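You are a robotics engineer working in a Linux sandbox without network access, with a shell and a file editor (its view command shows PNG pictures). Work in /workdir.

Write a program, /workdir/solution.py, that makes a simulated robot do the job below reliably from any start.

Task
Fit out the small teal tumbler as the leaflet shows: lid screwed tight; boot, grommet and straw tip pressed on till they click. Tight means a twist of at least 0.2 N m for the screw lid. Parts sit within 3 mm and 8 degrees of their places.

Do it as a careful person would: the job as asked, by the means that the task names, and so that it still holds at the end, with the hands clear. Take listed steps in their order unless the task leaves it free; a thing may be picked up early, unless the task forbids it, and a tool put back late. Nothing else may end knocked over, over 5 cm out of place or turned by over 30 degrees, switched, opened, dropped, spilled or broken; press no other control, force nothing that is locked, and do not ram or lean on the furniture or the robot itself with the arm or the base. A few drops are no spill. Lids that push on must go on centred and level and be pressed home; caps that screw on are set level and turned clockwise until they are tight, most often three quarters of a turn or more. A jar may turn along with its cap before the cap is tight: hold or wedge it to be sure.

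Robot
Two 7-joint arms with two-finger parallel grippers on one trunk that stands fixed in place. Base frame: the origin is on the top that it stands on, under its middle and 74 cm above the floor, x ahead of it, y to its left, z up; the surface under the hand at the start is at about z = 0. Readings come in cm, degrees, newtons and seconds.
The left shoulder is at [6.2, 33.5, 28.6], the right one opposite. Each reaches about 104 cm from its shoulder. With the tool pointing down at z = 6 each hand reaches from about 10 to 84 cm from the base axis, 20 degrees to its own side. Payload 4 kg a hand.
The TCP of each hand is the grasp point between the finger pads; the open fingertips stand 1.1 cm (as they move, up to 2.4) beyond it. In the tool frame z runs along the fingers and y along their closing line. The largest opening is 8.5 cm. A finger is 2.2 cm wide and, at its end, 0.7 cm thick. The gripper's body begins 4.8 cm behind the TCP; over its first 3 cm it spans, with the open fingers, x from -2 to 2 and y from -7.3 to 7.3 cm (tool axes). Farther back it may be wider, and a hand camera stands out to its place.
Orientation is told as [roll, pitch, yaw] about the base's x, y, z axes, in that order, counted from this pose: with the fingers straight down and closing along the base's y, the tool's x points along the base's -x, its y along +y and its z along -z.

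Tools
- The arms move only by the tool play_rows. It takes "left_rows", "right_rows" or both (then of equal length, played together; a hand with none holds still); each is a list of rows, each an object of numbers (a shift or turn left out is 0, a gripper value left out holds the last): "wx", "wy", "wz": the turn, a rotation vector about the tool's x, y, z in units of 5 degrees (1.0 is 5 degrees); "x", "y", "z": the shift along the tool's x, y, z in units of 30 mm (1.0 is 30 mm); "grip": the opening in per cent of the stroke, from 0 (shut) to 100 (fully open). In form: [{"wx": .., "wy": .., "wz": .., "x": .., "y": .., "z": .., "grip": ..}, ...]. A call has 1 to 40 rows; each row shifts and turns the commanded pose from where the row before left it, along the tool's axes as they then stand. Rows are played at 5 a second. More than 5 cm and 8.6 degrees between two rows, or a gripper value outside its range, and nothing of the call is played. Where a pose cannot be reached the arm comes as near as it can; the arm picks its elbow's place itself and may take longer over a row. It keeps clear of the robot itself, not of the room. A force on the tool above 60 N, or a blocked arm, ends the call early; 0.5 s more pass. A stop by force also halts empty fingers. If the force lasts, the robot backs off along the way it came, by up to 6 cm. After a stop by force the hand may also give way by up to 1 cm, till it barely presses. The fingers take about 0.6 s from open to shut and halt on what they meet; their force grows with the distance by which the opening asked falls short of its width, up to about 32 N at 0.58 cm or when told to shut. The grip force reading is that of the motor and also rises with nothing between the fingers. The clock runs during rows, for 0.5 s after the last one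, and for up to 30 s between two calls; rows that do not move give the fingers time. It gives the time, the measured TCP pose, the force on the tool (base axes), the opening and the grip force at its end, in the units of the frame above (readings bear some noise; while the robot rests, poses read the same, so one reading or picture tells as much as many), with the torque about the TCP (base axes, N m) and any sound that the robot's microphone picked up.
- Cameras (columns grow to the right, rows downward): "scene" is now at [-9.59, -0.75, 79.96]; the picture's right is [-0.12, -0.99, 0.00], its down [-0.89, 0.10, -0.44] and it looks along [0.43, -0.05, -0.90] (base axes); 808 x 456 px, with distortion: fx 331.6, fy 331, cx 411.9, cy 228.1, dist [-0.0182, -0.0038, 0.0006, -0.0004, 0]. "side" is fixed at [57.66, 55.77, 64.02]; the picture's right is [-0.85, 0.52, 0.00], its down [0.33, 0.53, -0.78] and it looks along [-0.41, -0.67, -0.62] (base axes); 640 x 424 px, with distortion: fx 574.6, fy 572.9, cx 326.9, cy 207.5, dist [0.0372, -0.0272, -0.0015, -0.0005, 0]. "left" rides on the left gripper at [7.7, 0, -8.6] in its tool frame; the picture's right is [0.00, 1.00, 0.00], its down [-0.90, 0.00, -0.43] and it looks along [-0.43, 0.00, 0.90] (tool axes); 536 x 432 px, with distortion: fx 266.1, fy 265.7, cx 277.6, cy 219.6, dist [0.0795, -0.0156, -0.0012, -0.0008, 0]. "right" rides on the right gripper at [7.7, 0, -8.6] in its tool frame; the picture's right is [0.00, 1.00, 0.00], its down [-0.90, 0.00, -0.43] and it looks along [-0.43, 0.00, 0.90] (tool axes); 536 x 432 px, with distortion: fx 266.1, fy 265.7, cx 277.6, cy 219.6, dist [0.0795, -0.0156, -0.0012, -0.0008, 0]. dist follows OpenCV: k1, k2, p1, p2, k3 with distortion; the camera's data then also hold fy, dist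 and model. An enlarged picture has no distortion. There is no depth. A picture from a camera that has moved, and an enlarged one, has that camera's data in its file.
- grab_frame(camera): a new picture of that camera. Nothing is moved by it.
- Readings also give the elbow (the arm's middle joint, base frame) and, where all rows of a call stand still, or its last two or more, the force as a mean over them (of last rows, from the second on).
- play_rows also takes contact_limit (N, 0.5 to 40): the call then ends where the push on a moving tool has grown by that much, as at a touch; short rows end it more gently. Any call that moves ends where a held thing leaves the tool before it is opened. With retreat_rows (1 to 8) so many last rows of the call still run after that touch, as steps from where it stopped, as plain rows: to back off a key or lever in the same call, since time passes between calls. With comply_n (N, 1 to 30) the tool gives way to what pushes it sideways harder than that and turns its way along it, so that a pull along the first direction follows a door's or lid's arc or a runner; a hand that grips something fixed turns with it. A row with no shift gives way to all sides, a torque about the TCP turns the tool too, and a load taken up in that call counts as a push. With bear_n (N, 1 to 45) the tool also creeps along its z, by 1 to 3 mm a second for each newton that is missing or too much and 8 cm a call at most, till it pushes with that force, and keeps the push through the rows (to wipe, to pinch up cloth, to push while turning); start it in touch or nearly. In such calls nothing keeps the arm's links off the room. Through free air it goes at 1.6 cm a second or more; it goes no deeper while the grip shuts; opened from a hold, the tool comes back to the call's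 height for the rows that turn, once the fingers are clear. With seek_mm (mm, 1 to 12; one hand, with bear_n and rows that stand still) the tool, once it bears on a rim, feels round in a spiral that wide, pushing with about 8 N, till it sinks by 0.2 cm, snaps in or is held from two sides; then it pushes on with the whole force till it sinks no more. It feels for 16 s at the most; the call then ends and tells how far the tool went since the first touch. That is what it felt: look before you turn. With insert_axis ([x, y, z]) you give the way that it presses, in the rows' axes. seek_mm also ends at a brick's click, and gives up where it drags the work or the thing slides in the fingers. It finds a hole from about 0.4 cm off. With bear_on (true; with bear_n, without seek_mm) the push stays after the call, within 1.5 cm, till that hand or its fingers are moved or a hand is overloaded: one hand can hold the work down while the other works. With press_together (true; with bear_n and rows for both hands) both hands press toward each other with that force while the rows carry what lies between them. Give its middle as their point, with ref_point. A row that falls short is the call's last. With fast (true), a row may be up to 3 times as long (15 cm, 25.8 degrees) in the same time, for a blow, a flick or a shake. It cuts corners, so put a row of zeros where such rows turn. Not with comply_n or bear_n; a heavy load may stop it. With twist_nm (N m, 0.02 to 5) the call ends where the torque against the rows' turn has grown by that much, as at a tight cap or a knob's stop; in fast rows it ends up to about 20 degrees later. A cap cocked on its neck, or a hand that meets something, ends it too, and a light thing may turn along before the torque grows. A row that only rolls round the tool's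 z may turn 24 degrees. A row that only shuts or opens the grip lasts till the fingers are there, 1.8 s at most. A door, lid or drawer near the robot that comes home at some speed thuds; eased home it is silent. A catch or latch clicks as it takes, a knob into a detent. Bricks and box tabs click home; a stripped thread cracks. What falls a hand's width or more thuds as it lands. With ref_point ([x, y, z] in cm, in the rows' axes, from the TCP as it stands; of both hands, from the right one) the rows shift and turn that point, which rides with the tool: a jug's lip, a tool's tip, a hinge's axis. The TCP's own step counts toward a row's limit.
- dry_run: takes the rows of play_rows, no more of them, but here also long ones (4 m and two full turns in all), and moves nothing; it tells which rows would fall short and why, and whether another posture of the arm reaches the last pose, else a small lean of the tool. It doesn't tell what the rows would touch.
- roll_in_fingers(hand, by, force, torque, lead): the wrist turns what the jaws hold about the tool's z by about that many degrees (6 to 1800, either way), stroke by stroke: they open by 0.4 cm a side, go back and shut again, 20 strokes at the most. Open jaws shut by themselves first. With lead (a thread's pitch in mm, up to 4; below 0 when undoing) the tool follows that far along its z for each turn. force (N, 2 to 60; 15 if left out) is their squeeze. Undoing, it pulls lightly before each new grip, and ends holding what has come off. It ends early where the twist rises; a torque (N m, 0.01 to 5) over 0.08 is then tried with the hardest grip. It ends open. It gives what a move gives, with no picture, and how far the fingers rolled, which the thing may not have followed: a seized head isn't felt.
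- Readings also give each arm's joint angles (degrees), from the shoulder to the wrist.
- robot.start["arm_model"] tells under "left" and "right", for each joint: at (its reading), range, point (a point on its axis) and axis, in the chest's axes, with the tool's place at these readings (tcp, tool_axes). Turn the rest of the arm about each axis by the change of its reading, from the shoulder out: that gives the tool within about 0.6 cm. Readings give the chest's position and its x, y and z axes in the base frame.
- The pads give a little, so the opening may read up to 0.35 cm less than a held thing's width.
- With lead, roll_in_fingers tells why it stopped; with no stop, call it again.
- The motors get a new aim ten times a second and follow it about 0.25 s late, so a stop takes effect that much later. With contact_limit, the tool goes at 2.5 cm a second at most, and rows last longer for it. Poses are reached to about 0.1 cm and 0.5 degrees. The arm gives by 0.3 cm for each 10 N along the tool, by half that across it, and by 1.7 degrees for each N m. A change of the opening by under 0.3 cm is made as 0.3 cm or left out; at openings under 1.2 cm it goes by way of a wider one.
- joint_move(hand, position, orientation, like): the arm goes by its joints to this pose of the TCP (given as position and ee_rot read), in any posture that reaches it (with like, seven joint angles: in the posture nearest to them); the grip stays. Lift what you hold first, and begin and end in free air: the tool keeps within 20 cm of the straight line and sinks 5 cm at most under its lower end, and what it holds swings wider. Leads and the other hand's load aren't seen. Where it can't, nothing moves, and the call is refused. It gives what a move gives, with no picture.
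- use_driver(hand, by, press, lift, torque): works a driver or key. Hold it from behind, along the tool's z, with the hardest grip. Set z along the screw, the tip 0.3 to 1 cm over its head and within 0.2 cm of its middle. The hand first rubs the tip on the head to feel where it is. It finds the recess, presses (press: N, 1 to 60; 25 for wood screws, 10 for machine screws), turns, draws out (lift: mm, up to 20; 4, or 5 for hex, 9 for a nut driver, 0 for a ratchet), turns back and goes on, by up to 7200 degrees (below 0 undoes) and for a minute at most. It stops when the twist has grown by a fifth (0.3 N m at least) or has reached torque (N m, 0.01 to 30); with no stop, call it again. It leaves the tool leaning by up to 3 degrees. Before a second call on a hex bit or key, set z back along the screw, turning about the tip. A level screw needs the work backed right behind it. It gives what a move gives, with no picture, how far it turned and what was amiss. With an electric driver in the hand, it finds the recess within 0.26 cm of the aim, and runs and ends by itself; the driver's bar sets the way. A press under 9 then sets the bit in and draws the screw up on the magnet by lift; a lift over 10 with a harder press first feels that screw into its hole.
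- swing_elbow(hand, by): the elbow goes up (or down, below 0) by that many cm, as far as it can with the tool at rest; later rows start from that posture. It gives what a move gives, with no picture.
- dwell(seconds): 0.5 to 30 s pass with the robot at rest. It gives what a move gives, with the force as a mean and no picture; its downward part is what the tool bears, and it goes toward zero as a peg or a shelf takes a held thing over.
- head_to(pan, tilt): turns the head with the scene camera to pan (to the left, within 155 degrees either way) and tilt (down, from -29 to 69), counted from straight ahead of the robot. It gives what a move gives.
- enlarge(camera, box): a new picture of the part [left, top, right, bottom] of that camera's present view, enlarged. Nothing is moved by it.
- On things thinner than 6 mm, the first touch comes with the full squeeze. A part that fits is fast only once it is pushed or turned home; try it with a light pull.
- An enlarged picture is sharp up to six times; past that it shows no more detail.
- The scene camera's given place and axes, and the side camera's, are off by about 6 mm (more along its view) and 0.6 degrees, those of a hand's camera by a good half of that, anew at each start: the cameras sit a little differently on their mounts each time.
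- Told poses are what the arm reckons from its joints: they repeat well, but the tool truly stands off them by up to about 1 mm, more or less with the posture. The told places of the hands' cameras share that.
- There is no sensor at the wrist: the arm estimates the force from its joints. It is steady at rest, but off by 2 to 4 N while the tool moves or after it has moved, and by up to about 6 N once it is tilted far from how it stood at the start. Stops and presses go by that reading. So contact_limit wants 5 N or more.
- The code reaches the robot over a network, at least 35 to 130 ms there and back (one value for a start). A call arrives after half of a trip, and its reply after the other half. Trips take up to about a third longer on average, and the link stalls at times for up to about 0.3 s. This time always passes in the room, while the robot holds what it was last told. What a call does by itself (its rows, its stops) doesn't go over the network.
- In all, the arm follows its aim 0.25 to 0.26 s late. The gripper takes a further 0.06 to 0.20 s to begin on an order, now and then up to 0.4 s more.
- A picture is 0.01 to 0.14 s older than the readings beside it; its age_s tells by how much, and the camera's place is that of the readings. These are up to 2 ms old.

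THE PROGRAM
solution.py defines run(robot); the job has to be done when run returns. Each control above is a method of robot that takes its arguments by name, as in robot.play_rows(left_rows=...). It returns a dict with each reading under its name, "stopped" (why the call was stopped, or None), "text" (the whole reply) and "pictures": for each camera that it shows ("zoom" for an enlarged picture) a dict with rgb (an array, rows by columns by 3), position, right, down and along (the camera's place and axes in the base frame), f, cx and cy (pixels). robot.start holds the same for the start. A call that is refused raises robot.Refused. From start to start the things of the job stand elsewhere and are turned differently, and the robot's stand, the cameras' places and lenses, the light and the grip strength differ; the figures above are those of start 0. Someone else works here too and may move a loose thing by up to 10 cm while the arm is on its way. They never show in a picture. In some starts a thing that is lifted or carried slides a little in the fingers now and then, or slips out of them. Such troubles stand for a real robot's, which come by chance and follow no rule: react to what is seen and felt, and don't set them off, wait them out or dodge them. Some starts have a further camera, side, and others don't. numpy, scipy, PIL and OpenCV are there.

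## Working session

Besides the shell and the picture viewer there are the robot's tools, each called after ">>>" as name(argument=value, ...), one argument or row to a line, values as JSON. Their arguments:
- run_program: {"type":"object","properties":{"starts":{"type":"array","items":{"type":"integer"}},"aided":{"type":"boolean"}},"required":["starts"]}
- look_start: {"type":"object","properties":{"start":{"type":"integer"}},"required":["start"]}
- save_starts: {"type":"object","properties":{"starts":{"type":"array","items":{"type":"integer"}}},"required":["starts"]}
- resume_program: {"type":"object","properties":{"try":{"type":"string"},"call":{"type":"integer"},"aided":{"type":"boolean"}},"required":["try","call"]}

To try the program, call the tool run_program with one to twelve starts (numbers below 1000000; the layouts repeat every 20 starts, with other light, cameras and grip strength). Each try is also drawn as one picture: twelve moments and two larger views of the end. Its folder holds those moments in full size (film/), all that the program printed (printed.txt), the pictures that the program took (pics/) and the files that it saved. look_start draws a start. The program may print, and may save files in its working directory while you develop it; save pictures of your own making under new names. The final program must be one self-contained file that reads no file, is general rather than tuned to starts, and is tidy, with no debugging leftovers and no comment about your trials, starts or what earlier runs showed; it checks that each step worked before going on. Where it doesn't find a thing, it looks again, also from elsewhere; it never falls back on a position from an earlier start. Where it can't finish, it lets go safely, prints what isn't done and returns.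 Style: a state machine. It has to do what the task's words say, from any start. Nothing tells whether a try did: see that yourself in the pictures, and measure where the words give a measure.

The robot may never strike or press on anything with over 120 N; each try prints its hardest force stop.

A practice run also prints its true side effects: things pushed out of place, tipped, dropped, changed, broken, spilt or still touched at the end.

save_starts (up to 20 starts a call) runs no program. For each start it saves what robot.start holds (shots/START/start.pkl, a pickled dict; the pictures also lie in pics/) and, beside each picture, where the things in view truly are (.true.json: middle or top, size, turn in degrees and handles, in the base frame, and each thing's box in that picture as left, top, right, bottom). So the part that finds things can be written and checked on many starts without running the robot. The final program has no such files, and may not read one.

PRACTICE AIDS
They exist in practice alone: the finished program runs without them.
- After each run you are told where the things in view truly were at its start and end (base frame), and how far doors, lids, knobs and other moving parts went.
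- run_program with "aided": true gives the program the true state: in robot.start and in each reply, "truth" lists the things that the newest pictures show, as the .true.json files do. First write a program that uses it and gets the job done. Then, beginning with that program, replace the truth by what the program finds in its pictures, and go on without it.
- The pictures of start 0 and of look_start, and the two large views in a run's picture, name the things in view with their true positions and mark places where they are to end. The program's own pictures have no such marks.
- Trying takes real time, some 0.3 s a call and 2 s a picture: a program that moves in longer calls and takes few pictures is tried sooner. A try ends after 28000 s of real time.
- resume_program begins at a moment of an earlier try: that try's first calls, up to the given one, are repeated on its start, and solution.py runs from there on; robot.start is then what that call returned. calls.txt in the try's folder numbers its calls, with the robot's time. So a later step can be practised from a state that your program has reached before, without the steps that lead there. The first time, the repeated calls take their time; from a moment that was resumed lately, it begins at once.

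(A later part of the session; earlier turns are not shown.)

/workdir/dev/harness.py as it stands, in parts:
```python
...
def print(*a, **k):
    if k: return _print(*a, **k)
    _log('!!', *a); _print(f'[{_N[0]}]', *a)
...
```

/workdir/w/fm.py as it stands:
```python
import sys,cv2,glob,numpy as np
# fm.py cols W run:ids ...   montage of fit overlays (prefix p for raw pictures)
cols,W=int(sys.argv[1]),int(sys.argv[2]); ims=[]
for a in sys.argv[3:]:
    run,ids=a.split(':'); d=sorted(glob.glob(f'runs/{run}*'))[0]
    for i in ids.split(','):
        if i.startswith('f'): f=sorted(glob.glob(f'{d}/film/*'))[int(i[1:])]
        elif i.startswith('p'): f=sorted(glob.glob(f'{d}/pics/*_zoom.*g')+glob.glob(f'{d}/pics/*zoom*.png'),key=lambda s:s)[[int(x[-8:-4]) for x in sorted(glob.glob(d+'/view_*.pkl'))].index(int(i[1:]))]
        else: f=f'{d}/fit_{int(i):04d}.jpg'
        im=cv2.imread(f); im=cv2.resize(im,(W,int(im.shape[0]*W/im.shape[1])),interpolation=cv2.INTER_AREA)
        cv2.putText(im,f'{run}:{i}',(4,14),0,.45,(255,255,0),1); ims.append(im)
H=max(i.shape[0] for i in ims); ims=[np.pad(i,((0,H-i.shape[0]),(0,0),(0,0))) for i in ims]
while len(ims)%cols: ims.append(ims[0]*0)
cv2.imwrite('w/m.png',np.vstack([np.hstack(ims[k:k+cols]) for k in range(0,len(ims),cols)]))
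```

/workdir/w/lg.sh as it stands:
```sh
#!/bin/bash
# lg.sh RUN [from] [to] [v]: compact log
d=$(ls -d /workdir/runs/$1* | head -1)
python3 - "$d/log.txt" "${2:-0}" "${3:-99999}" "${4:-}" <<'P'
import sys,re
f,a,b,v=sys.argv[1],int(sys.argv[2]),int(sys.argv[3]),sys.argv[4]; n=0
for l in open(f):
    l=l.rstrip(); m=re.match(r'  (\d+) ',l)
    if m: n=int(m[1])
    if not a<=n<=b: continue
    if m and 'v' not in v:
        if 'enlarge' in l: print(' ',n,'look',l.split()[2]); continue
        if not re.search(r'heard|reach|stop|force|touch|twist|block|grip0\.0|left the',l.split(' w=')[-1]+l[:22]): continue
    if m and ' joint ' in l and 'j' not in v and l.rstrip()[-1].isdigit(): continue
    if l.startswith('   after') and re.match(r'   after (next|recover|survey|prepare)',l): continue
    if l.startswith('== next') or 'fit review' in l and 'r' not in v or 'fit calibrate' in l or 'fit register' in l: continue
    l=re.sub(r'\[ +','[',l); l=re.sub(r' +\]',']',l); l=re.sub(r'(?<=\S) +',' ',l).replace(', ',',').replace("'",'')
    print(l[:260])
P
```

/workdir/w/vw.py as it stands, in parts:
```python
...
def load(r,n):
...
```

View /workdir/runs/019_start0/film.png

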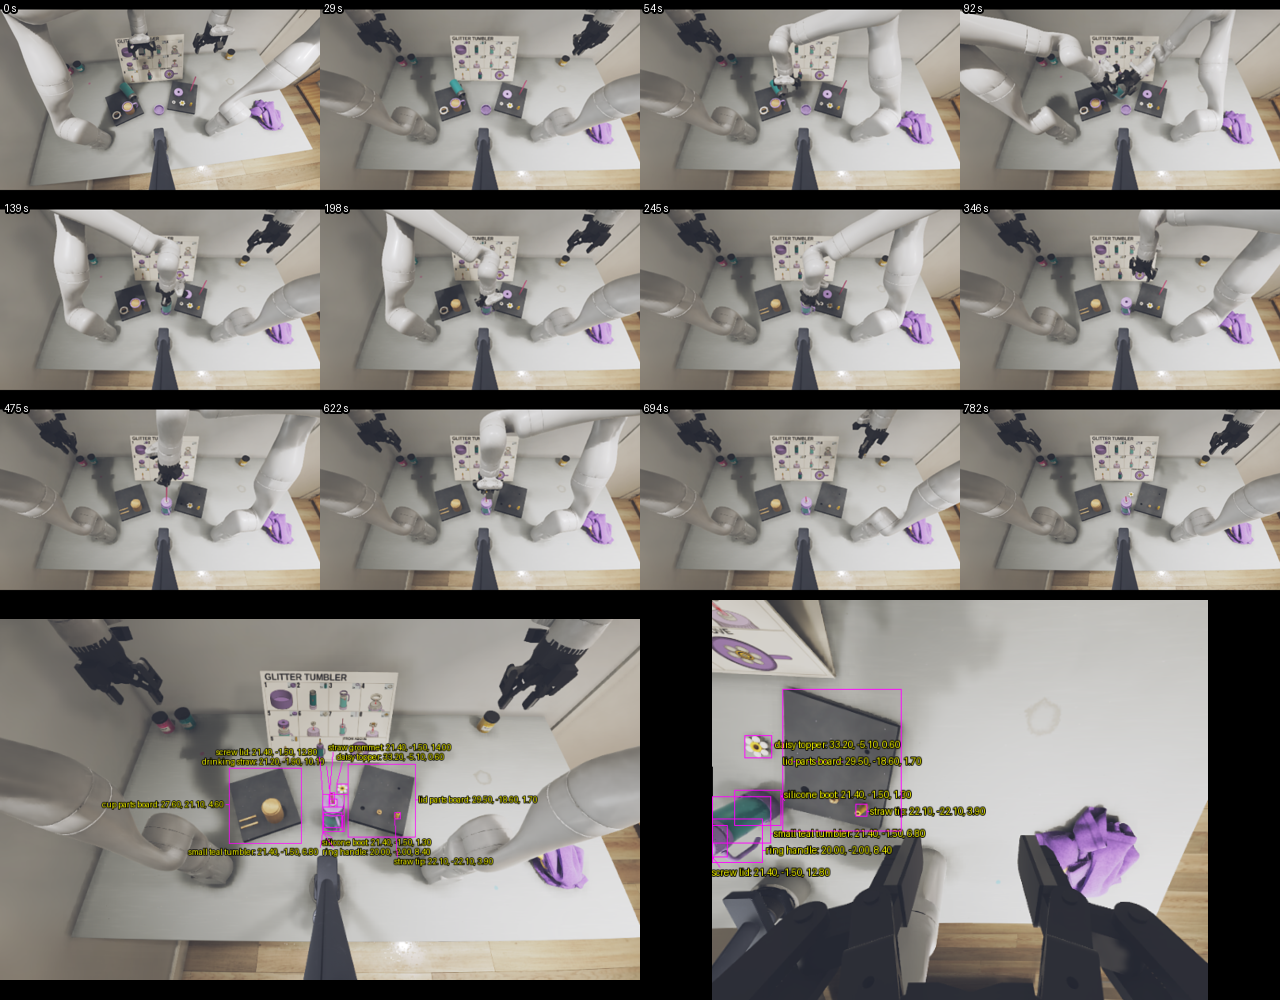

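```bash
cd /workdir; w/lg.sh 019 125 342 | cut -c1-170 | sed 's/ age [0-9]*//g; s/stopped in row/ROW/; s/: the force on the tool.*//'
```

```text
  134 look right
     look_for 0.87 seal at [20.21 24.97 2.88] err [-0.09 -0.03 -0.02] tilt 0.3/0
     fit settled:seal score 0.97 shown 1.00 step [-0. 0. -0.01] [-0.49 -0.3 -0.]
   after inspect cpu 0.9: seal at [20.22 24.94 2.95] err [-0.08 -0.06 0.05] tilt 0.9/0
== pick seal [134]
  137 look right
     fit pick:seal score 0.92 shown 0.83 step [-0.01 0.05 -0.03] [0.51 0.4 0.]
  140 r grip0.0 t=231.5 p=[18.5,24.06,5.37] r=[-0.1,0.2,120.0] F=[-0.3,-0.3,-0.7] Mz=0.07 w=1.12
   after pick cpu 0.2: seal at [20.17 24.96 6.92] err [-0.03 -0.04 0.02] tilt 0.2/0
== line_up seal [141]
  146 look right
     fit see_hold score 0.80 shown 0.66 step [-0.03 0. -0.01] [0.14 -0.12 -0.14]
     fit see_cup score 0.63 shown 0.53 step [0.33 -0.01 0.03] [-0.12 0.2 -0.65]
     held seal at [21.28 -1.74 18.02] err [-0.02 -0.04 0.02] tilt 0.2/0 | top handle at [20.89 -2.95 8.51] err [0.09 -0.05 0.11] tilt 0.0/0
  148 look right
     fit see_hold score 0.87 shown 0.68 step [0.02 -0.01 0.01] [0.07 -0.03 0.1]
     fit see_cup score 0.62 shown 0.48 step [0. 0. -0.] [-0.06 0.29 -0.07]
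     held seal at [21.61 -1.78 14.71] err [0.01 0.02 0.01] tilt 0.3/0 | top handle at [20.89 -2.94 8.51] err [0.09 -0.04 0.11] tilt 0.0/0
   after line_up cpu 0.4: seal at [21.61 -1.78 14.71] err [0.01 0.02 0.01] tilt 0.3/0
== insert seal [148]
  150 r n9 t=245.2 p=[20.14,-3.15,15.36] r=[0.0,0.0,134.9] F=[-0.6,0.0,-0.2] Mz=0.08 w=1.12 {contact_limit: 6} ROW 9 (right hand)
   after insert cpu 0.0: seal at [21.59 -1.77 12.93] err [-0.01 -0.07 0.03] tilt 0.0/0
== check seal [152]
  154 look right
     fit see_cup score 0.81 shown 0.68 step [0.05 0.06 -0.02] [-0.15 0.36 0.4]
     fit check:seal score 0.88 shown 0.90 step [-0.06 -0.05 -0.02] [-0.08 -0.12 -0.]
   after check cpu 0.4: seal at [21.64 -1.71 12.93] err [0.04 -0.01 0.03] tilt 0.0/0
== inspect lid [154]
  158 look right
     look_for 0.81 lid at [32.08 -15.87 2.78] err [-0.02 -0.07 -0.02] tilt 0.2/0
     fit settled:lid score 0.81 shown 1.00 step [0. -0. 0.] [0.07 0.04 0.]
   after inspect cpu 1.2: lid at [32.08 -15.86 2.76] err [-0.02 -0.06 -0.04] tilt 0.1/0
== pick lid [158]
  161 look right
     fit pick:lid score 0.86 shown 1.00 step [0.01 0.03 0.] [-0.03 -0.09 0.]
  164 r grip0.0 t=263.5 p=[32.08,-15.81,4.35] r=[0.1,0.1,134.9] F=[-0.6,-0.5,-0.7] Mz=0.18 w=5.93
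   after pick cpu 0.4: lid at [32.13 -15.81 6.73] err [0.03 -0.01 0.03] tilt 0.3/0
== line_up lid [165]
  169 look right
     fit see_hold score 0.84 shown 0.99 step [0. 0.02 0.01] [0.34 0.09 0.02]
     fit see_cup score 0.69 shown 0.48 step [0.02 0.1 0.] [-0.21 0.13 0.1]
     held lid at [21.63 -1.74 18.78] err [0.03 0.06 0.08] tilt 0.4/0 | top seal at [21.66 -1.6 12.93] err [0.06 0.1 0.03] tilt 0.0/0
  171 look right
     fit see_hold score 0.80 shown 0.99 step [-0.01 -0.02 -0.02] [0.02 -0.02 -0.02]
     fit see_cup score 0.67 shown 0.32 step [-0.03 0.02 0.02] [-0.35 0.04 0.02]
     held lid at [21.65 -1.56 15.46] err [0.05 0.04 0.06] tilt 0.2/0 | top seal at [21.63 -1.58 12.93] err [0.03 0.12 0.03] tilt 0.0/0
   after line_up cpu 0.4: lid at [21.65 -1.56 15.46] err [0.05 0.04 0.06] tilt 0.2/0
== insert lid [171]
  173 r n13 t=276.3 p=[21.58,-1.61,14.95] r=[0.4,-0.3,-165.0] F=[0.5,-2.0,-0.2] Mz=-0.04 w=5.93 {contact_limit: 6} ROW 10 (right hand)
   after insert cpu 0.0: lid at [21.63 -1.58 13.3] err [0.13 0.12 -0.] tilt 0.0/0
== check lid [175]
  177 look right
     fit see_cup score 0.83 shown 0.45 step [-0.02 0.05 -0.02] [-0.34 0.52 -0.05]
     fit check:lid score 0.76 shown 1.00 step [-0.08 -0.08 0.06] [-0.07 -0.51 -0.]
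   after check cpu 0.4: lid at [21.54 -1.61 13.36] err [0.04 0.09 0.06] tilt 0.5/0
== run_down lid [177]
  185 look left
     fit onto_lid:lid score 0.81 shown 1.00 step [0.01 -0.03 0.04] [-0.03 0.16 -0.]
  188 l grip0.0 t=302.1 p=[21.58,-1.65,14.93] r=[0.1,-0.1,-179.9] F=[2.0,1.1,2.2] Mz=0.0 w=5.95
  199 look right
     fit onto_lid:lid score 0.80 shown 1.00 step [-0.14 -0.06 -0.07] [-0.01 0.64 0.]
  202 r grip0.0 t=331.4 p=[21.42,-1.77,14.73] r=[-0.1,0.0,15.1] F=[0.1,-0.8,-0.5] Mz=0.11 w=5.88
   MOVED ring handle [20.7,-3.0,8.4] [20.0,-2.0,8.4] 0
  207 look right
     fit see_handle score 0.04 shown 1.00 step [0.06 0.01 -0.] [-0. 0.03 3.26]
     fit see_handle score 0.03 shown 0.98 step [-0.04 -0.01 0.] [0. -0.02 0.14]
     fit see_handle score 0.00 shown 0.93 step [-0.01 -0. -0.] [0. -0. -0.17]
     fit see_handle score 0.01 shown 0.93 step [-0. -0. 0.] [0. -0. 0.1]
     fit see_handle score 0.07 shown 0.89 step [-0. 0.01 0.01] [0.01 -0.01 4.62]
     fit see_handle score 0.10 shown 0.88 step [-0.01 0. 0.] [-0.01 -0.01 2.24]
     fit see_handle score 0.07 shown 0.71 step [-0.02 -0.02 -0.01] [-0.04 0.03 5.44]
     fit see_handle score 0.22 shown 0.62 step [0. -0. -0.] [-0. 0.01 -0.4]
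     fit see_handle score 0.00 shown 0.45 step [-0. -0. 0.] [-0. 0. 0.13]
     fit see_handle score 0.00 shown 0.23 step [-0. -0. -0.] [-0. 0. 0.01]
     fit see_handle score 0.00 shown 0.04 step [-0. -0. 0.] [0. -0. 0.]
     fit see_handle score 0.00 shown 0.00 step [0. 0. 0.] [0. 0. 0.]
     fit see_handle score 0.00 shown 0.00 step [0. 0. 0.] [0. 0. 0.]
     fit see_handle score 0.00 shown 0.10 step [0. 0. 0.] [0. -0. -0.]
     fit see_handle score 0.00 shown 0.25 step [0. 0. 0.] [0. -0. -0.]
     fit see_handle score 0.23 shown 0.59 step [-0.04 -0.01 0.02] [-0.13 0.11 7.66]
     fit see_handle score 0.79 shown 0.75 step [-0.01 -0.02 0.] [-0.02 0.05 5.67]
     fit see_handle score 0.79 shown 0.75 step [-0.01 -0. 0.] [-0.01 0.05 -6.08]
     fit see_handle score 0.22 shown 0.85 step [0.05 0.04 -0.02] [0.1 -0.09 -7.93]
     fit see_handle score 0.02 shown 0.89 step [0. -0. -0.] [0. -0. 0.6]
     fit see_handle score 0.04 shown 0.95 step [0. -0.01 -0.] [0.01 -0.01 3.37]
     fit see_handle score 0.10 shown 1.00 step [0. -0.01 -0.01] [0.16 -0.03 0.69]
     fit see_handle score 0.05 shown 1.00 step [-0.01 -0.05 -0.] [0.02 -0.01 -1.83]
     fit see_handle score 0.10 shown 0.99 step [0. 0.01 0.] [-0.03 -0.04 2.39]
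     fit see_handle score 0.18 shown 0.97 step [-0.01 0.03 0.] [0.09 -0.01 2.64]
     fit see_handle score 0.17 shown 0.99 step [-0.01 0.01 0.] [-0. -0.01 -3.96]
     fit see_handle score 0.20 shown 0.98 step [-0.02 0.02 0.01] [0.08 -0.05 -5.68]
     fit see_handle score 0.20 shown 0.98 step [-0.03 0.03 0.01] [-0.01 -0.13 3.11]
     fit see_handle score 0.08 shown 1.00 step [0.02 -0.01 -0.] [0.03 -0.08 1.71]
     fit see_handle score 0.04 shown 0.97 step [-0.04 0.01 0.01] [-0.02 -0.02 -1.58]
   after run_down cpu 1.4: lid at [21.41 -1.69 12.91] err [0.01 -0.19 0.01] tilt 0.5/0
== tighten lid [207]
  216 look left
     fit onto_lid:lid score 0.82 shown 1.00 step [-0.15 0.12 -0.04] [-0.13 0.74 -0.]
  225 r grip0.0 t=380.5 p=[22.13,-1.26,6.02] r=[-0.1,-55.1,-159.9] F=[2.3,-3.0,-2.4] Mz=-0.4 w=5.8
  226 l grip0.0 t=382.2 p=[21.27,-1.62,14.51] r=[-0.1,0.1,45.0] F=[2.3,3.4,2.1] Mz=0.17 w=5.88
  227 l n18 t=383.5 p=[21.32,-1.6,14.51] r=[0.0,0.1,41.3] F=[2.5,1.2,1.8] Mz=0.02 w=5.88 {twist_nm: 0.3} ROW 3 (left hand): the torque grew by the amount asked
  228 l n6 t=385.5 p=[21.29,-1.59,14.51] r=[0.0,0.1,34.3] F=[1.9,1.2,1.5] Mz=0.17 w=5.88 {twist_nm: 0.45} ROW 5 (left hand): the torque grew by the amount aske
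   after tighten cpu 0.8: lid at [21.26 -1.57 12.85] err [-0.14 -0.07 0.05] tilt 0.0/0
== check lid [236]
  238 look left
     fit see_cup score 0.89 shown 0.43 step [-0.17 0.01 -0.] [-0.35 -0.08 -0.2]
     fit check:lid score 0.80 shown 1.00 step [0.11 0.07 0.02] [-0.16 0.75 0.02]
   after check cpu 0.4: lid at [21.16 -1.48 12.85] err [-0.24 0.02 0.05] tilt 0.0/0
== inspect grommet [238]
  244 look left
     look_for 0.79 grommet at [25.41 -11.69 1.97] err [0.01 -0.09 -0.03] tilt 0.6/0
     fit settled:grommet score 0.79 shown 0.97 step [-0. 0. -0.] [0.01 0.01 0.]
   after inspect cpu 2.3: grommet at [25.41 -11.69 1.97] err [0.01 -0.09 -0.03] tilt 0.6/0
== pick grommet [244]
  247 look left
     fit pick:grommet score 0.85 shown 0.98 step [0. 0.04 0.02] [-0.32 -0.27 0.]
  250 l grip0.0 t=417.4 p=[25.4,-11.68,4.67] r=[0.3,0.0,90.1] F=[1.9,1.7,1.0] Mz=0.15 w=1.43
   after pick cpu 0.3: grommet at [25.5 -11.63 5.96] err [0.1 -0.03 0.06] tilt 0.2/0
== line_up grommet [251]
  257 look left
     fit see_hold score 0.73 shown 0.86 step [-0.12 0.14 0.31] [-0.6 0.21 -0.43]
     fit see_cup score 0.80 shown 0.60 step [0.06 -0.08 0.01] [-0.35 0.16 -0.3]
     held grommet at [21.17 -1.31 18.78] err [-0.03 0.09 -0.22] tilt 0.4/0 | top lid at [21.22 -1.56 12.85] err [-0.18 -0.06 0.05] tilt 0.0/0
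  259 look left
     fit see_hold score 0.70 shown 0.90 step [0.09 -0.01 -0.1] [-0.01 0.27 -0.34]
     fit see_cup score 0.76 shown 0.53 step [0.04 0.02 0.] [-0.37 0.23 0.04]
     held grommet at [21.17 -1.56 15.84] err [-0.03 0.04 -0.16] tilt 0.2/1 | top lid at [21.26 -1.54 12.85] err [-0.14 -0.04 0.05] tilt 0.0/0
   after line_up cpu 0.4: grommet at [21.17 -1.56 15.84] err [-0.03 0.04 -0.16] tilt 0.2/1
== insert grommet [259]
  261 l n9 t=431.7 p=[21.28,-1.66,17.08] r=[-0.5,-0.2,44.3] F=[0.4,1.2,3.7] Mz=0.1 w=2.21 {contact_limit: 6} ROW 7 (left hand)
  271 l n2 t=441.5 p=[21.3,-1.73,16.63] r=[-0.7,-0.3,44.3] F=[0.5,3.4,19.2] Mz=0.01 w=2.21 heard: snap
   after insert cpu 0.0: grommet at [21.26 -1.54 13.96] err [-0.14 0.06 -0.04] tilt 0.0/0
== check grommet [273]
  275 look left
     fit see_cup score 0.84 shown 0.73 step [-0.04 -0.1 0.01] [-0.25 0.07 -0.13]
     fit check:grommet score 0.85 shown 1.00 step [0.02 0.02 -0.02] [0.09 -0. 0.]
   after check cpu 0.4: grommet at [21.22 -1.64 13.96] err [-0.18 -0.04 -0.04] tilt 0.0/0
== inspect straw [275]
  281 look right
     look_for 0.86 straw at [32.96 -24.18 8.91] err [0.06 0.22 -0.19] tilt 1.5/0
     fit settled:straw score 0.90 shown 0.89 step [0. 0. -0.] [0.04 -0.02 -0.]
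   after inspect cpu 1.1: straw at [32.96 -24.18 8.9] err [0.06 0.22 -0.2] tilt 1.6/0
== pick straw [281]
  284 look right
     fit pick:straw score 0.95 shown 0.89 step [0.04 -0. -0.04] [0.46 -0.43 -0.01]
  287 r grip0.0 t=464.9 p=[32.83,-24.45,17.78] r=[0.0,2.0,-119.9] F=[-0.3,0.0,-1.0] Mz=0.13 w=0.81
   after pick cpu 0.2: straw at [33. -24.23 12.82] err [0.1 0.17 -0.28] tilt 2.2/0
== line_up straw [288]
  292 look right
     fit see_hold score 0.90 shown 0.93 step [-0.29 -0.04 0.15] [-0.13 -1.22 0.03]
     fit see_cup score 0.63 shown 0.53 step [0.21 0.19 -0.] [0.03 0.02 -0.61]
     held straw at [20.92 -1.95 27.97] err [-0.18 -0.15 -0.43] tilt 1.2/2 | top grommet at [21.44 -1.45 13.96] err [0.04 0.15 -0.04] tilt 0.0/0
  294 look right
     fit see_hold score 0.91 shown 1.00 step [0.02 0.02 0.03] [0.09 -0.06 -0.16]
     fit see_cup score 0.60 shown 0.55 step [0.02 -0.01 0.] [0.06 0.04 0.09]
     held straw at [21.45 -1.46 24.85] err [-0.15 -0.06 -0.45] tilt 0.3/1 | top grommet at [21.46 -1.45 13.96] err [0.06 0.15 -0.04] tilt 0.0/0
   after line_up cpu 0.4: straw at [21.45 -1.46 24.85] err [-0.15 -0.06 -0.45] tilt 0.3/1
== insert straw [294]
  296 r n8 t=477.6 p=[21.58,-1.27,32.02] r=[-0.1,0.9,-134.8] F=[0.2,-0.1,-1.1] Mz=0.01 w=0.81 {contact_limit: 6} ROW 8 (right hand)
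   after insert cpu 0.0: straw at [21.46 -1.45 10.1] err [0.16 0.35 0.] tilt 0.0/5
== check straw [300]
  302 look right
     fit see_cup score 0.74 shown 0.95 step [0.04 -0.03 0.01] [0.03 0.09 1.43]
     fit check:straw score 0.72 shown 0.35 step [0.03 -0.06 -0.23] [-2.07 0.51 -0.17]
   after check cpu 0.4: straw at [21.5 -1.48 10.1] err [0.2 0.32 0.] tilt 0.0/5
== inspect daisy [302]
  306 look right
     look_for 0.79 daisy at [23.86 -16.77 3.2] err [0.06 0.03 0.] tilt 0.6/0
     fit settled:daisy score 0.79 shown 1.00 step [0. 0. 0.] [-0.47 0.21 0.05]
   after inspect cpu 3.4: daisy at [23.84 -16.78 3.16] err [0.04 0.02 -0.04] tilt 0.2/0
== pick daisy [306]
  309 look right
     fit pick:daisy score 0.81 shown 1.00 step [-0.03 0.07 0.04] [0.02 -0.08 0.02]
  312 r grip0.0 t=506.8 p=[23.79,-16.74,4.87] r=[-0.2,-0.1,-107.6] F=[-0.3,-1.1,-0.6] Mz=0.12 w=3.51
   after pick cpu 0.2: daisy at [23.83 -16.7 7.2] err [0.03 0.1 0.] tilt 0.2/1
== line_up daisy [313]
  317 look right
     fit see_hold score 0.70 shown 0.98 step [-0.04 -0.02 0.04] [0.97 -0.35 -0.1]
     fit see_cup score 0.60 shown 0.58 step [-0.06 0.08 -0.] [-0.04 0.09 -0.66]
     fit see_place score 0.26 shown 0.99 step [0.01 0.01 -0.02] [-3.43 2.65 -0.]
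     held daisy at [21.47 -1.51 24.02] err [-0.03 0.09 0.02] tilt 0.9/1 | top straw at [21.44 -1.4 10.1] err [0.14 0.4 0.] tilt 0.0/5
  319 look right
     fit see_hold score 0.76 shown 0.97 step [-0.01 0.01 -0.03] [-0.06 0.04 -0.01]
     fit see_cup score 0.67 shown 0.52 step [0.02 -0.05 -0.] [-0.07 0.09 -0.11]
     fit see_place score 0.20 shown 0.63 step [0.01 -0. -0.] [0.49 2.08 -0.]
     held daisy at [21.39 -1.46 20.72] err [-0.01 0.04 0.02] tilt 0.2/0 | top straw at [21.45 -1.45 10.1] err [0.15 0.35 0.] tilt 0.0/5
   after line_up cpu 0.6: daisy at [21.39 -1.46 20.72] err [-0.01 0.04 0.02] tilt 0.2/0
== insert daisy [319]
  321 r n8 t=519.1 p=[21.42,-1.37,21.2] r=[0.7,0.2,-102.3] F=[-0.3,-0.7,1.8] Mz=0.06 w=3.51 {contact_limit: 6} ROW 5 (right hand)
  322 r n25 t=520.3 p=[21.46,-1.41,21.19] r=[0.7,0.2,-102.3] F=[0.9,-0.4,0.7] Mz=0.01 w=3.51 {contact_limit: 6} ROW 3 (right hand)
   after insert cpu 0.0: daisy at [21.5 -1.43 19.52] err [0. 0.07 0.02] tilt 0.2/0
!! daisy: it does not go in
== recover daisy [322]
== survey daisy [324]
  328 look scene
  329 look scene
  330 look scene
     look_for 0.84 tip at [22.06 -21.96 3.92] err [-0.04 0.14 0.02] tilt 2.3/0
== line_up daisy [330]
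  335 look right
     fit see_hold score 0.78 shown 0.94 step [-0. 0.09 0.07] [0.06 0.64 -0.03]
     fit see_cup score 0.64 shown 0.43 step [-0.38 0.03 -0.01] [-0.93 -0.2 1.83]
     fit see_place score 0.44 shown 0.70 step [0.01 0.01 0.01] [-4.18 2.98 0.]
     held daisy at [21.58 -1.53 23.99] err [-0.12 0.07 -0.01] tilt 0.7/0 | top straw at [21.22 -1.54 10.1] err [-0.08 0.26 0.] tilt 0.0/5
  337 look right
     fit see_hold score 0.78 shown 0.95 step [-0.02 -0. -0.04] [-0.02 0.02 -0.02]
     fit see_cup score 0.61 shown 0.39 step [0.04 0.02 -0.01] [-0.03 0.13 -0.12]
     fit see_place score 0.17 shown 0.58 step [-0. 0. -0.] [-2.19 -1.01 0.]
     held daisy at [21.2 -1.56 20.76] err [-0.1 0.04 -0.04] tilt 0.1/0 | top straw at [21.27 -1.51 10.1] err [-0.03 0.29 0.] tilt 0.0/5
   after line_up cpu 0.6: daisy at [21.2 -1.56 20.76] err [-0.1 0.04 -0.04] tilt 0.1/0
== insert daisy [337]
  339 r n9 t=546.5 p=[21.28,-1.55,21.19] r=[1.0,-0.5,17.7] F=[0.0,-0.6,1.4] Mz=0.0 w=3.51 {contact_limit: 6} ROW 6 (right hand)
  340 r n25 t=547.7 p=[21.3,-1.62,21.18] r=[1.1,-0.7,17.7] F=[-0.5,1.1,0.6] Mz=-0.05 w=3.51 {contact_limit: 6} ROW 3 (right hand)
   after insert cpu 0.0: daisy at [21.32 -1.46 19.48] err [-0.08 0.14 -0.02] tilt 0.3/1
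!! daisy: it does not go in
== recover daisy [340]
== survey daisy [342]
```

```bash
cd /workdir; w/lg.sh 019 295 300 v | cut -c1-200; python3 - <<'E'
import pickle,glob
for n in (294,302,317,319,335,337,353,355,481):
    try: D=pickle.load(open(f'runs/019_start0/view_{n:04d}.pkl','rb'))
    except Exception as e: continue
    print(n,D['truth']['drinking straw'])
E
python3 w/fm.py 3 480 019:294,302,317,319,337,257; grep -l "straw" runs/01[0-5]*/printed.txt | head; cat dev/e10.py dev/e11.py
```

```text
  295 r n2 t=475.4 p=[21.64,-1.32,33.17] r=[-0.2,1.0,-134.9] F=[0.2,-0.5,-0.1] Mz=0.1 w=0.81
  296 r n8 t=477.6 p=[21.58,-1.27,32.02] r=[-0.1,0.9,-134.8] F=[0.2,-0.1,-1.1] Mz=0.01 w=0.81 {contact_limit: 6} stopped in row 8 (right hand): the force on the tool changed by as much as was asked; t
  297 r n26 t=483.4 p=[21.54,-1.34,20.02] r=[0.1,1.2,-134.9] F=[0.5,-0.3,-0.2] Mz=0.12 w=0.81 {contact_limit: 6}
  298 r n7 t=485.4 p=[21.61,-1.31,18.89] r=[0.1,1.2,-134.9] F=[-1.4,-1.7,-0.7] Mz=0.03 w=0.81 {contact_limit: 6}
  299 r grip2.6 t=486.6 p=[21.61,-1.31,18.89] r=[0.1,1.2,-134.9] F=[-1.1,-1.4,-0.6] Mz=0.02 w=2.65
  300 r n6 t=488.3 p=[21.65,-1.29,22.9] r=[0.1,1.2,-134.9] F=[-0.7,-0.9,-0.9] Mz=-0.12 w=2.65
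   after insert cpu 0.0: straw at [21.46 -1.45 10.1] err [0.16 0.35 0.] tilt 0.0/5 age 0
== check straw [300]
294 {'name': 'drinking straw', 'centre': [21.6, -1.4, 25.3], 'size': [0.8, 0.8, 17.8], 'yaw': -123.0, 'tilt': 1, 'foot_top_z': [16.3, 34.2], 'n': 294}
302 {'name': 'drinking straw', 'centre': [21.3, -1.8, 10.1], 'size': [0.8, 0.8, 17.8], 'yaw': -124.0, 'tilt': 5, 'foot_top_z': [1.2, 19.0], 'n': 302}
317 {'name': 'drinking straw', 'centre': [21.3, -1.8, 10.1], 'size': [0.8, 0.8, 17.8], 'yaw': -124.0, 'tilt': 5, 'foot_top_z': [1.2, 19.0], 'n': 317}
319 {'name': 'drinking straw', 'centre': [21.3, -1.8, 10.1], 'size': [0.8, 0.8, 17.8], 'yaw': -124.0, 'tilt': 5, 'foot_top_z': [1.2, 19.0], 'n': 319}
335 {'name': 'drinking straw', 'centre': [21.3, -1.8, 10.1], 'size': [0.8, 0.8, 17.8], 'yaw': -123.0, 'tilt': 5, 'foot_top_z': [1.2, 19.0], 'n': 335}
337 {'name': 'drinking straw', 'centre': [21.3, -1.8, 10.1], 'size': [0.8, 0.8, 17.8], 'yaw': -123.0, 'tilt': 5, 'foot_top_z': [1.2, 19.0], 'n': 337}
353 {'name': 'drinking straw', 'centre': [21.3, -1.8, 10.1], 'size': [0.8, 0.8, 17.8], 'yaw': -124.0, 'tilt': 5, 'foot_top_z': [1.2, 19.0], 'n': 353}
355 {'name': 'drinking straw', 'centre': [21.3, -1.8, 10.1], 'size': [0.8, 0.8, 17.8], 'yaw': -124.0, 'tilt': 5, 'foot_top_z': [1.2, 19.0], 'n': 355}
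481 {'name': 'drinking straw', 'centre': [21.2, -1.9, 10.1], 'size': [0.8, 0.8, 17.8], 'yaw': -124.0, 'tilt': 6, 'foot_top_z': [1.2, 19.0], 'n': 481}
runs/013_start0/printed.txt
runs/014_start0/printed.txt
runs/015_start0/printed.txt
def run(robot):
    link,room,L,R=setup(robot); C=np.array([21.4,-1.0]); room.extra=[rod(3.2,0,14.7,*C)]
    S=np.array([32.9,-24.4]); tipz=18-2.4
    H=shift(*S,tipz+fingertip(.8))@turn('z',-100)@HANG
    R.grip(2.6); goto(R,shift(z=6)@H,H); zoom(R,[*S,17],5);  zoom(R,[*S,10],16); zoom(R,[*S,2],6)
    R.glide(H); R.grip(0); R.glide(shift(z=4)@H,contact_limit=10);  R.glide(shift(z=14)@H); zoom(R,R.pose[:3,3]-[0,0,1],4.5); zoom(R,R.pose[:3,3]-[0,0,17],5); tr(room,'drink')
    Hc=shift(*C,14.7+17.8-2.4+fingertip(.8))@turn('z',-100)@HANG
    goto(R,shift(z=3)@Hc,Hc); zoom(R,[*C,16],8); tr(room,'drink','grom')
    R.glide(shift(z=.6)@Hc); zoom(R,[*C,15],5); tr(room,'drink','grom')
    Sd=shift(C[0]+6,C[1]+9,22)@frame([0,0,0],[-.55,-.8,-.3],[0,0,1])
    R.glide(shift(z=-2)@Hc,step=.3,contact_limit=6); zoom(R,[*C,15],5); tr(room,'drink','grom')
    R.glide(shift(z=-15)@Hc,step=.5,contact_limit=6); zoom(R,[*C,16],6); tr(room,'drink','grom')
    pushdown(R,4,Fmax=8); tr(room,'drink','grom')
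    R.grip(2.6); R.aim=R.pose; R.glide(shift(z=6)@R.aim); zoom(R,[*C,16],8); tr(room,'drink','grom')
def run(robot):
    link,room,L,R=setup(robot); C=np.array([21.4,-1.0]); room.extra=[rod(3.2,0,14.7,*C),rod(.4,0,19,*C)]
    S=np.array([23.8,-16.8]); tipz=2.6-.1
    H=shift(*S,tipz+fingertip(3.5))@turn('z',-108)@HANG
    R.grip(5.4); goto(R,shift(z=6)@H,H); zoom(R,[*S,3],6)
    R.glide(H); w=R.grip(0); R.glide(shift(z=6)@H,contact_limit=10); zoom(R,R.pose[:3,3]-[0,0,1.7],5.5); tr(room,'daisy')
    views(L,R,1.7,5,'daisy')
    Hc=shift(*C,19-.1+fingertip(3.5))@turn('z',-108)@HANG
    goto(R,shift(z=3)@Hc,Hc); zoom(R,[*C,20],8); tr(room,'daisy','drink')
    R.glide(shift(z=.5)@Hc); zoom(R,[*C,19.5],6); tr(room,'daisy','drink')
    R.glide(shift(z=-5)@Hc,step=.3,contact_limit=6); zoom(R,[*C,16],7); tr(room,'daisy','drink')
    R.grip(5.4); R.aim=R.pose; R.glide(shift(z=8)@R.aim); zoom(R,[*C,17],8); tr(room,'daisy','drink')
    S=np.array([22.1,-22.1]); tipz=3.4
    H=shift(*S,tipz+fingertip(1.2))@turn('z',-100)@HANG
    L0=R
    q,c=R.postures(np.array([[shift(z=6)@H,H]]),room.solids()); print('cost',c)
    if not c[0]<5: 
        H=shift(*S,tipz+fingertip(1.2))@turn('z',-60)@HANG; R.rest(); L0=L
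    A=L0
    A.grip(3); goto(A,shift(z=6)@H,H); zoom(A,[*S,4],6)
    A.glide(H); w=A.grip(0); A.glide(shift(z=6)@H,contact_limit=10); zoom(A,A.pose[:3,3]-[0,0,1.7],5.5); tr(room,'tip')
    if A is R: views(L,R,1.9,4,'tip')
    Hc=shift(*C,19+.8+fingertip(1.2))@turn('z',-100)@HANG
    goto(A,shift(z=3)@Hc,Hc); zoom(A,[*C,21],8); tr(room,'tip','drink')
    A.glide(shift(z=.5)@Hc); zoom(A,[*C,20],5); tr(room,'tip','drink')
    A.glide(shift(z=-2.5)@Hc,step=.2,contact_limit=6); zoom(A,[*C,19],5); tr(room,'tip','drink')
    pushdown(A,14); zoom(A,[*C,19],5); tr(room,'tip','drink')
    A.grip(3); A.aim=A.pose; A.glide(shift(z=6)@A.aim); zoom(A,[*C,18],8); tr(room,'tip','drink','daisy')
```

View /workdir/w/m.png

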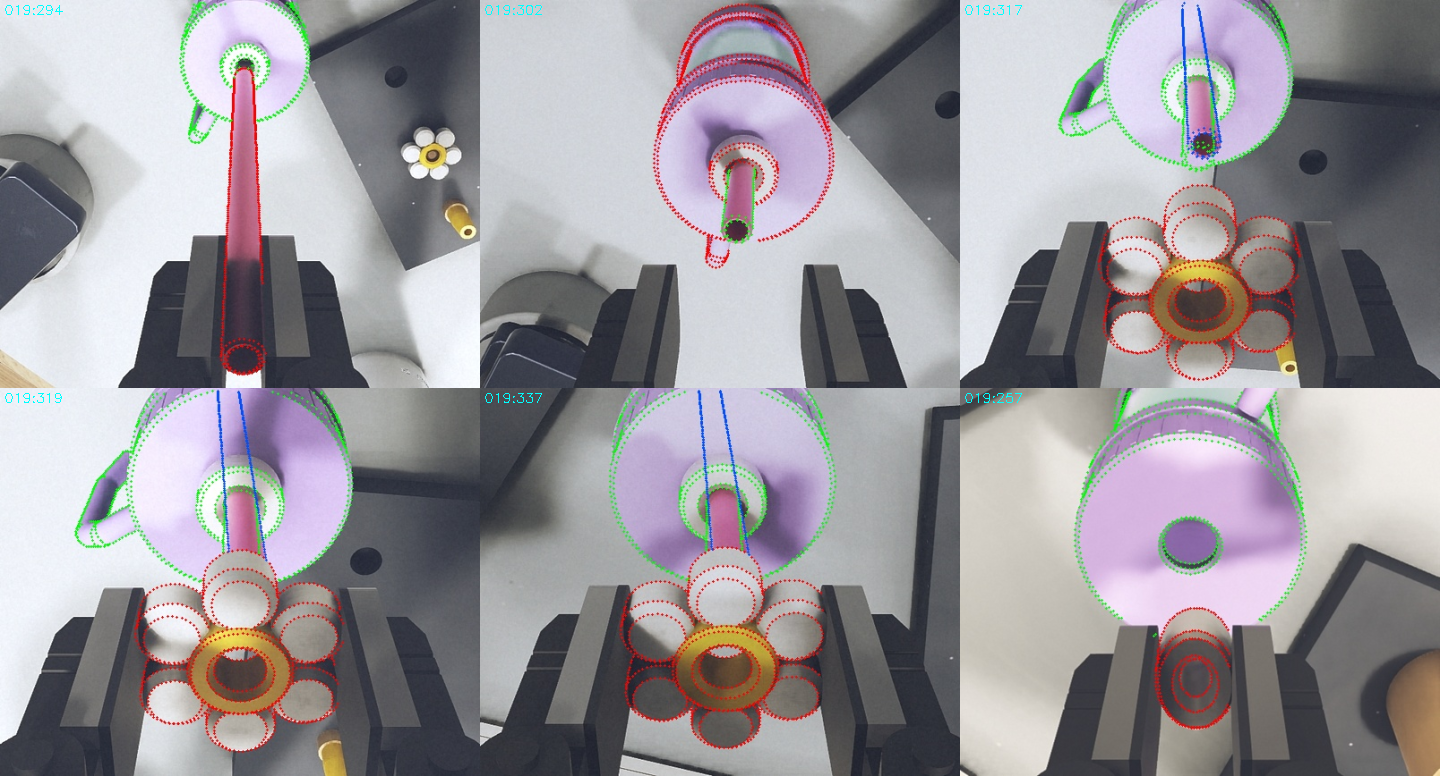

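```bash
cd /workdir; grep -h -i "drinking\|daisy\|straw tip" runs/01[3-5]_start0/printed.txt | cut -c1-220 | head -50; ls runs/014_start0 runs/015_start0; python3 -c "
import json;print(json.load(open('start0/pics/000_scene.json')).keys())"; ls shots/0; python3 -c "
import json,glob
for f in glob.glob('shots/0/pics/*scene*.true.json'): print(open(f).read()[:1800])"
```

```text
    truth drinking straw [32.9, -24.5, 23.1] yaw -107.0 tilt 0 [14.2, 32.0]
    truth drinking straw [21.4, -1.0, 26.6] yaw -107.0 tilt 0 [17.7, 35.5]
    truth drinking straw [21.4, -1.0, 24.2] yaw -107.0 tilt 0 [15.3, 33.1]
    truth drinking straw [21.4, -1.0, 21.6] yaw -107.0 tilt 0 [12.7, 30.5]
    truth drinking straw [21.4, -1.0, 10.1] yaw -107.0 tilt 0 [1.2, 19.0]
    truth drinking straw [21.4, -1.0, 10.1] yaw -107.0 tilt 0 [1.2, 19.0]
    truth drinking straw [21.4, -1.0, 10.1] yaw -107.0 tilt 0 [1.2, 19.0]
    truth daisy topper [23.8, -16.9, 9.2] yaw -108.0 tilt 2 [8.6, 9.9]
    truth daisy topper [36.0, -6.0, 32.1] yaw -60.0 tilt 3 [31.5, 32.8]
    truth drinking straw [21.4, -1.0, 10.1] yaw -107.0 tilt 0 [1.2, 19.0]
    truth daisy topper [21.4, -1.1, 22.7] yaw -108.0 tilt 2 [22.1, 23.3]
    truth drinking straw [21.4, -1.0, 10.1] yaw -107.0 tilt 0 [1.2, 19.0]
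    truth daisy topper [21.4, -1.0, 20.1] yaw -108.0 tilt 2 [19.5, 20.7]
    truth drinking straw [21.4, -1.0, 10.1] yaw -107.0 tilt 0 [1.2, 19.0]
    truth daisy topper [21.4, -1.0, 15.3] yaw -108.0 tilt 2 [14.7, 15.9]
    truth drinking straw [21.4, -1.0, 10.1] yaw -107.0 tilt 0 [1.2, 19.0]
    truth daisy topper [21.4, -1.0, 15.3] yaw -108.0 tilt 0 [14.7, 15.8]
    truth straw tip [22.0, -22.1, 9.9] yaw -108.0 tilt 1 [8.6, 11.3]
    truth drinking straw [21.4, -1.0, 10.1] yaw -107.0 tilt 0 [1.2, 19.0]
    truth straw tip [21.3, -0.9, 23.2] yaw -148.0 tilt 1 [21.9, 24.6]
    truth drinking straw [21.4, -1.0, 10.1] yaw -107.0 tilt 0 [1.2, 19.0]
    truth straw tip [21.4, -0.9, 20.8] yaw -148.0 tilt 1 [19.5, 22.1]
    truth drinking straw [21.5, -1.0, 10.1] yaw -107.0 tilt 1 [1.2, 19.0]
    truth straw tip [21.3, -1.1, 19.8] yaw -148.0 tilt 1 [18.5, 21.1]
    truth drinking straw [21.5, -1.0, 10.1] yaw -106.0 tilt 1 [1.2, 19.0]
    truth straw tip [21.4, -1.0, 19.3] yaw -148.0 tilt 1 [18.0, 20.6]
    truth drinking straw [21.5, -1.0, 10.1] yaw -106.0 tilt 1 [1.2, 19.0]
    truth daisy topper [21.5, -1.0, 15.3] yaw -108.0 tilt 0 [14.7, 15.8]
    truth straw tip [21.4, -1.0, 19.3] yaw -148.0 tilt 1 [18.0, 20.7]
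runs/014_start0:
calls.txt
film
film.png
pics
printed.txt
solution.py

runs/015_start0:
calls.txt
film
film.png
pics
printed.txt
solution.py
dict_keys(['position', 'right', 'down', 'along', 'f', 'cx', 'cy', 'fy', 'dist', 'model', 'age_s'])
pics
start.pkl
{"time_s": 0.0, "things": [{"name": "silicone boot", "centre": [21.5, -1.5, 1.3], "size": [6.4, 6.4, 2.6], "yaw": -82.0, "tilt": 0, "foot_top_z": [0.0, 2.6], "box": [389, 240, 415, 268]}, {"name": "ring handle", "centre": [23.3, 15.6, 5.9], "size": [9.1, 6.2, 6.6], "yaw": -69.0, "tilt": 0, "foot_top_z": [2.6, 9.2], "box": [308, 232, 349, 258]}, {"name": "seal ring", "centre": [20.3, 25.0, 2.9], "size": [5.1, 5.1, 0.8], "yaw": -69.0, "tilt": 0, "foot_top_z": [2.5, 3.4], "box": [284, 257, 305, 277]}, {"name": "drinking straw", "centre": [32.9, -24.4, 9.1], "size": [0.8, 0.8, 17.8], "yaw": -108.0, "tilt": 0, "foot_top_z": [0.2, 18.0], "box": [479, 169, 496, 207]}, {"name": "daisy topper", "centre": [23.8, -16.8, 3.2], "size": [3.8, 3.5, 1.1], "yaw": -108.0, "tilt": 0, "foot_top_z": [2.6, 3.7], "box": [452, 230, 468, 244]}, {"name": "small teal tumbler", "centre": [35.5, 17.6, 4.6], "size": [5.7, 5.7, 12.7], "yaw": -57.0, "tilt": 90, "foot_top_z": [1.8, 7.5], "box": [301, 184, 346, 232]}, {"name": "screw lid", "centre": [32.1, -15.8, 2.8], "size": [5.8, 5.8, 1.9], "yaw": -73.0, "tilt": 0, "foot_top_z": [1.8, 3.7], "box": [439, 198, 462, 221]}, {"name": "straw grommet", "centre": [25.4, -11.6, 2.0], "size": [2.1, 2.1, 1.5], "yaw": -108.0, "tilt": 0, "foot_top_z": [1.2, 2.7], "box": [435, 230, 443, 239]}, {"name": "straw tip", "centre": [22.1, -22.1, 3.9], "size": [1.3, 1.3, 2.6], "yaw": -108.0, "tilt": 0, "foot_top_z": [2.6, 5.2], "box": [479, 235, 485, 244]}, {"name": "tumbler leaflet", "centre": [54.3, -0.3, 13.3], "size":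 [42.0, 19.3, 26.5], "yaw": -91.0, "tilt": 0, "foot_top_z": [0.0, 26.5], "box": [289, 62, 465, 187]}, {"name": "cup parts board", "centre": [27.6, 21.1, 4.6], "size": [19.0, 22.0, 9.1], "yaw": -69.0, "tilt": 0, "foot_top_z": [0.0, 9.1], "box": [265, 195, 
```

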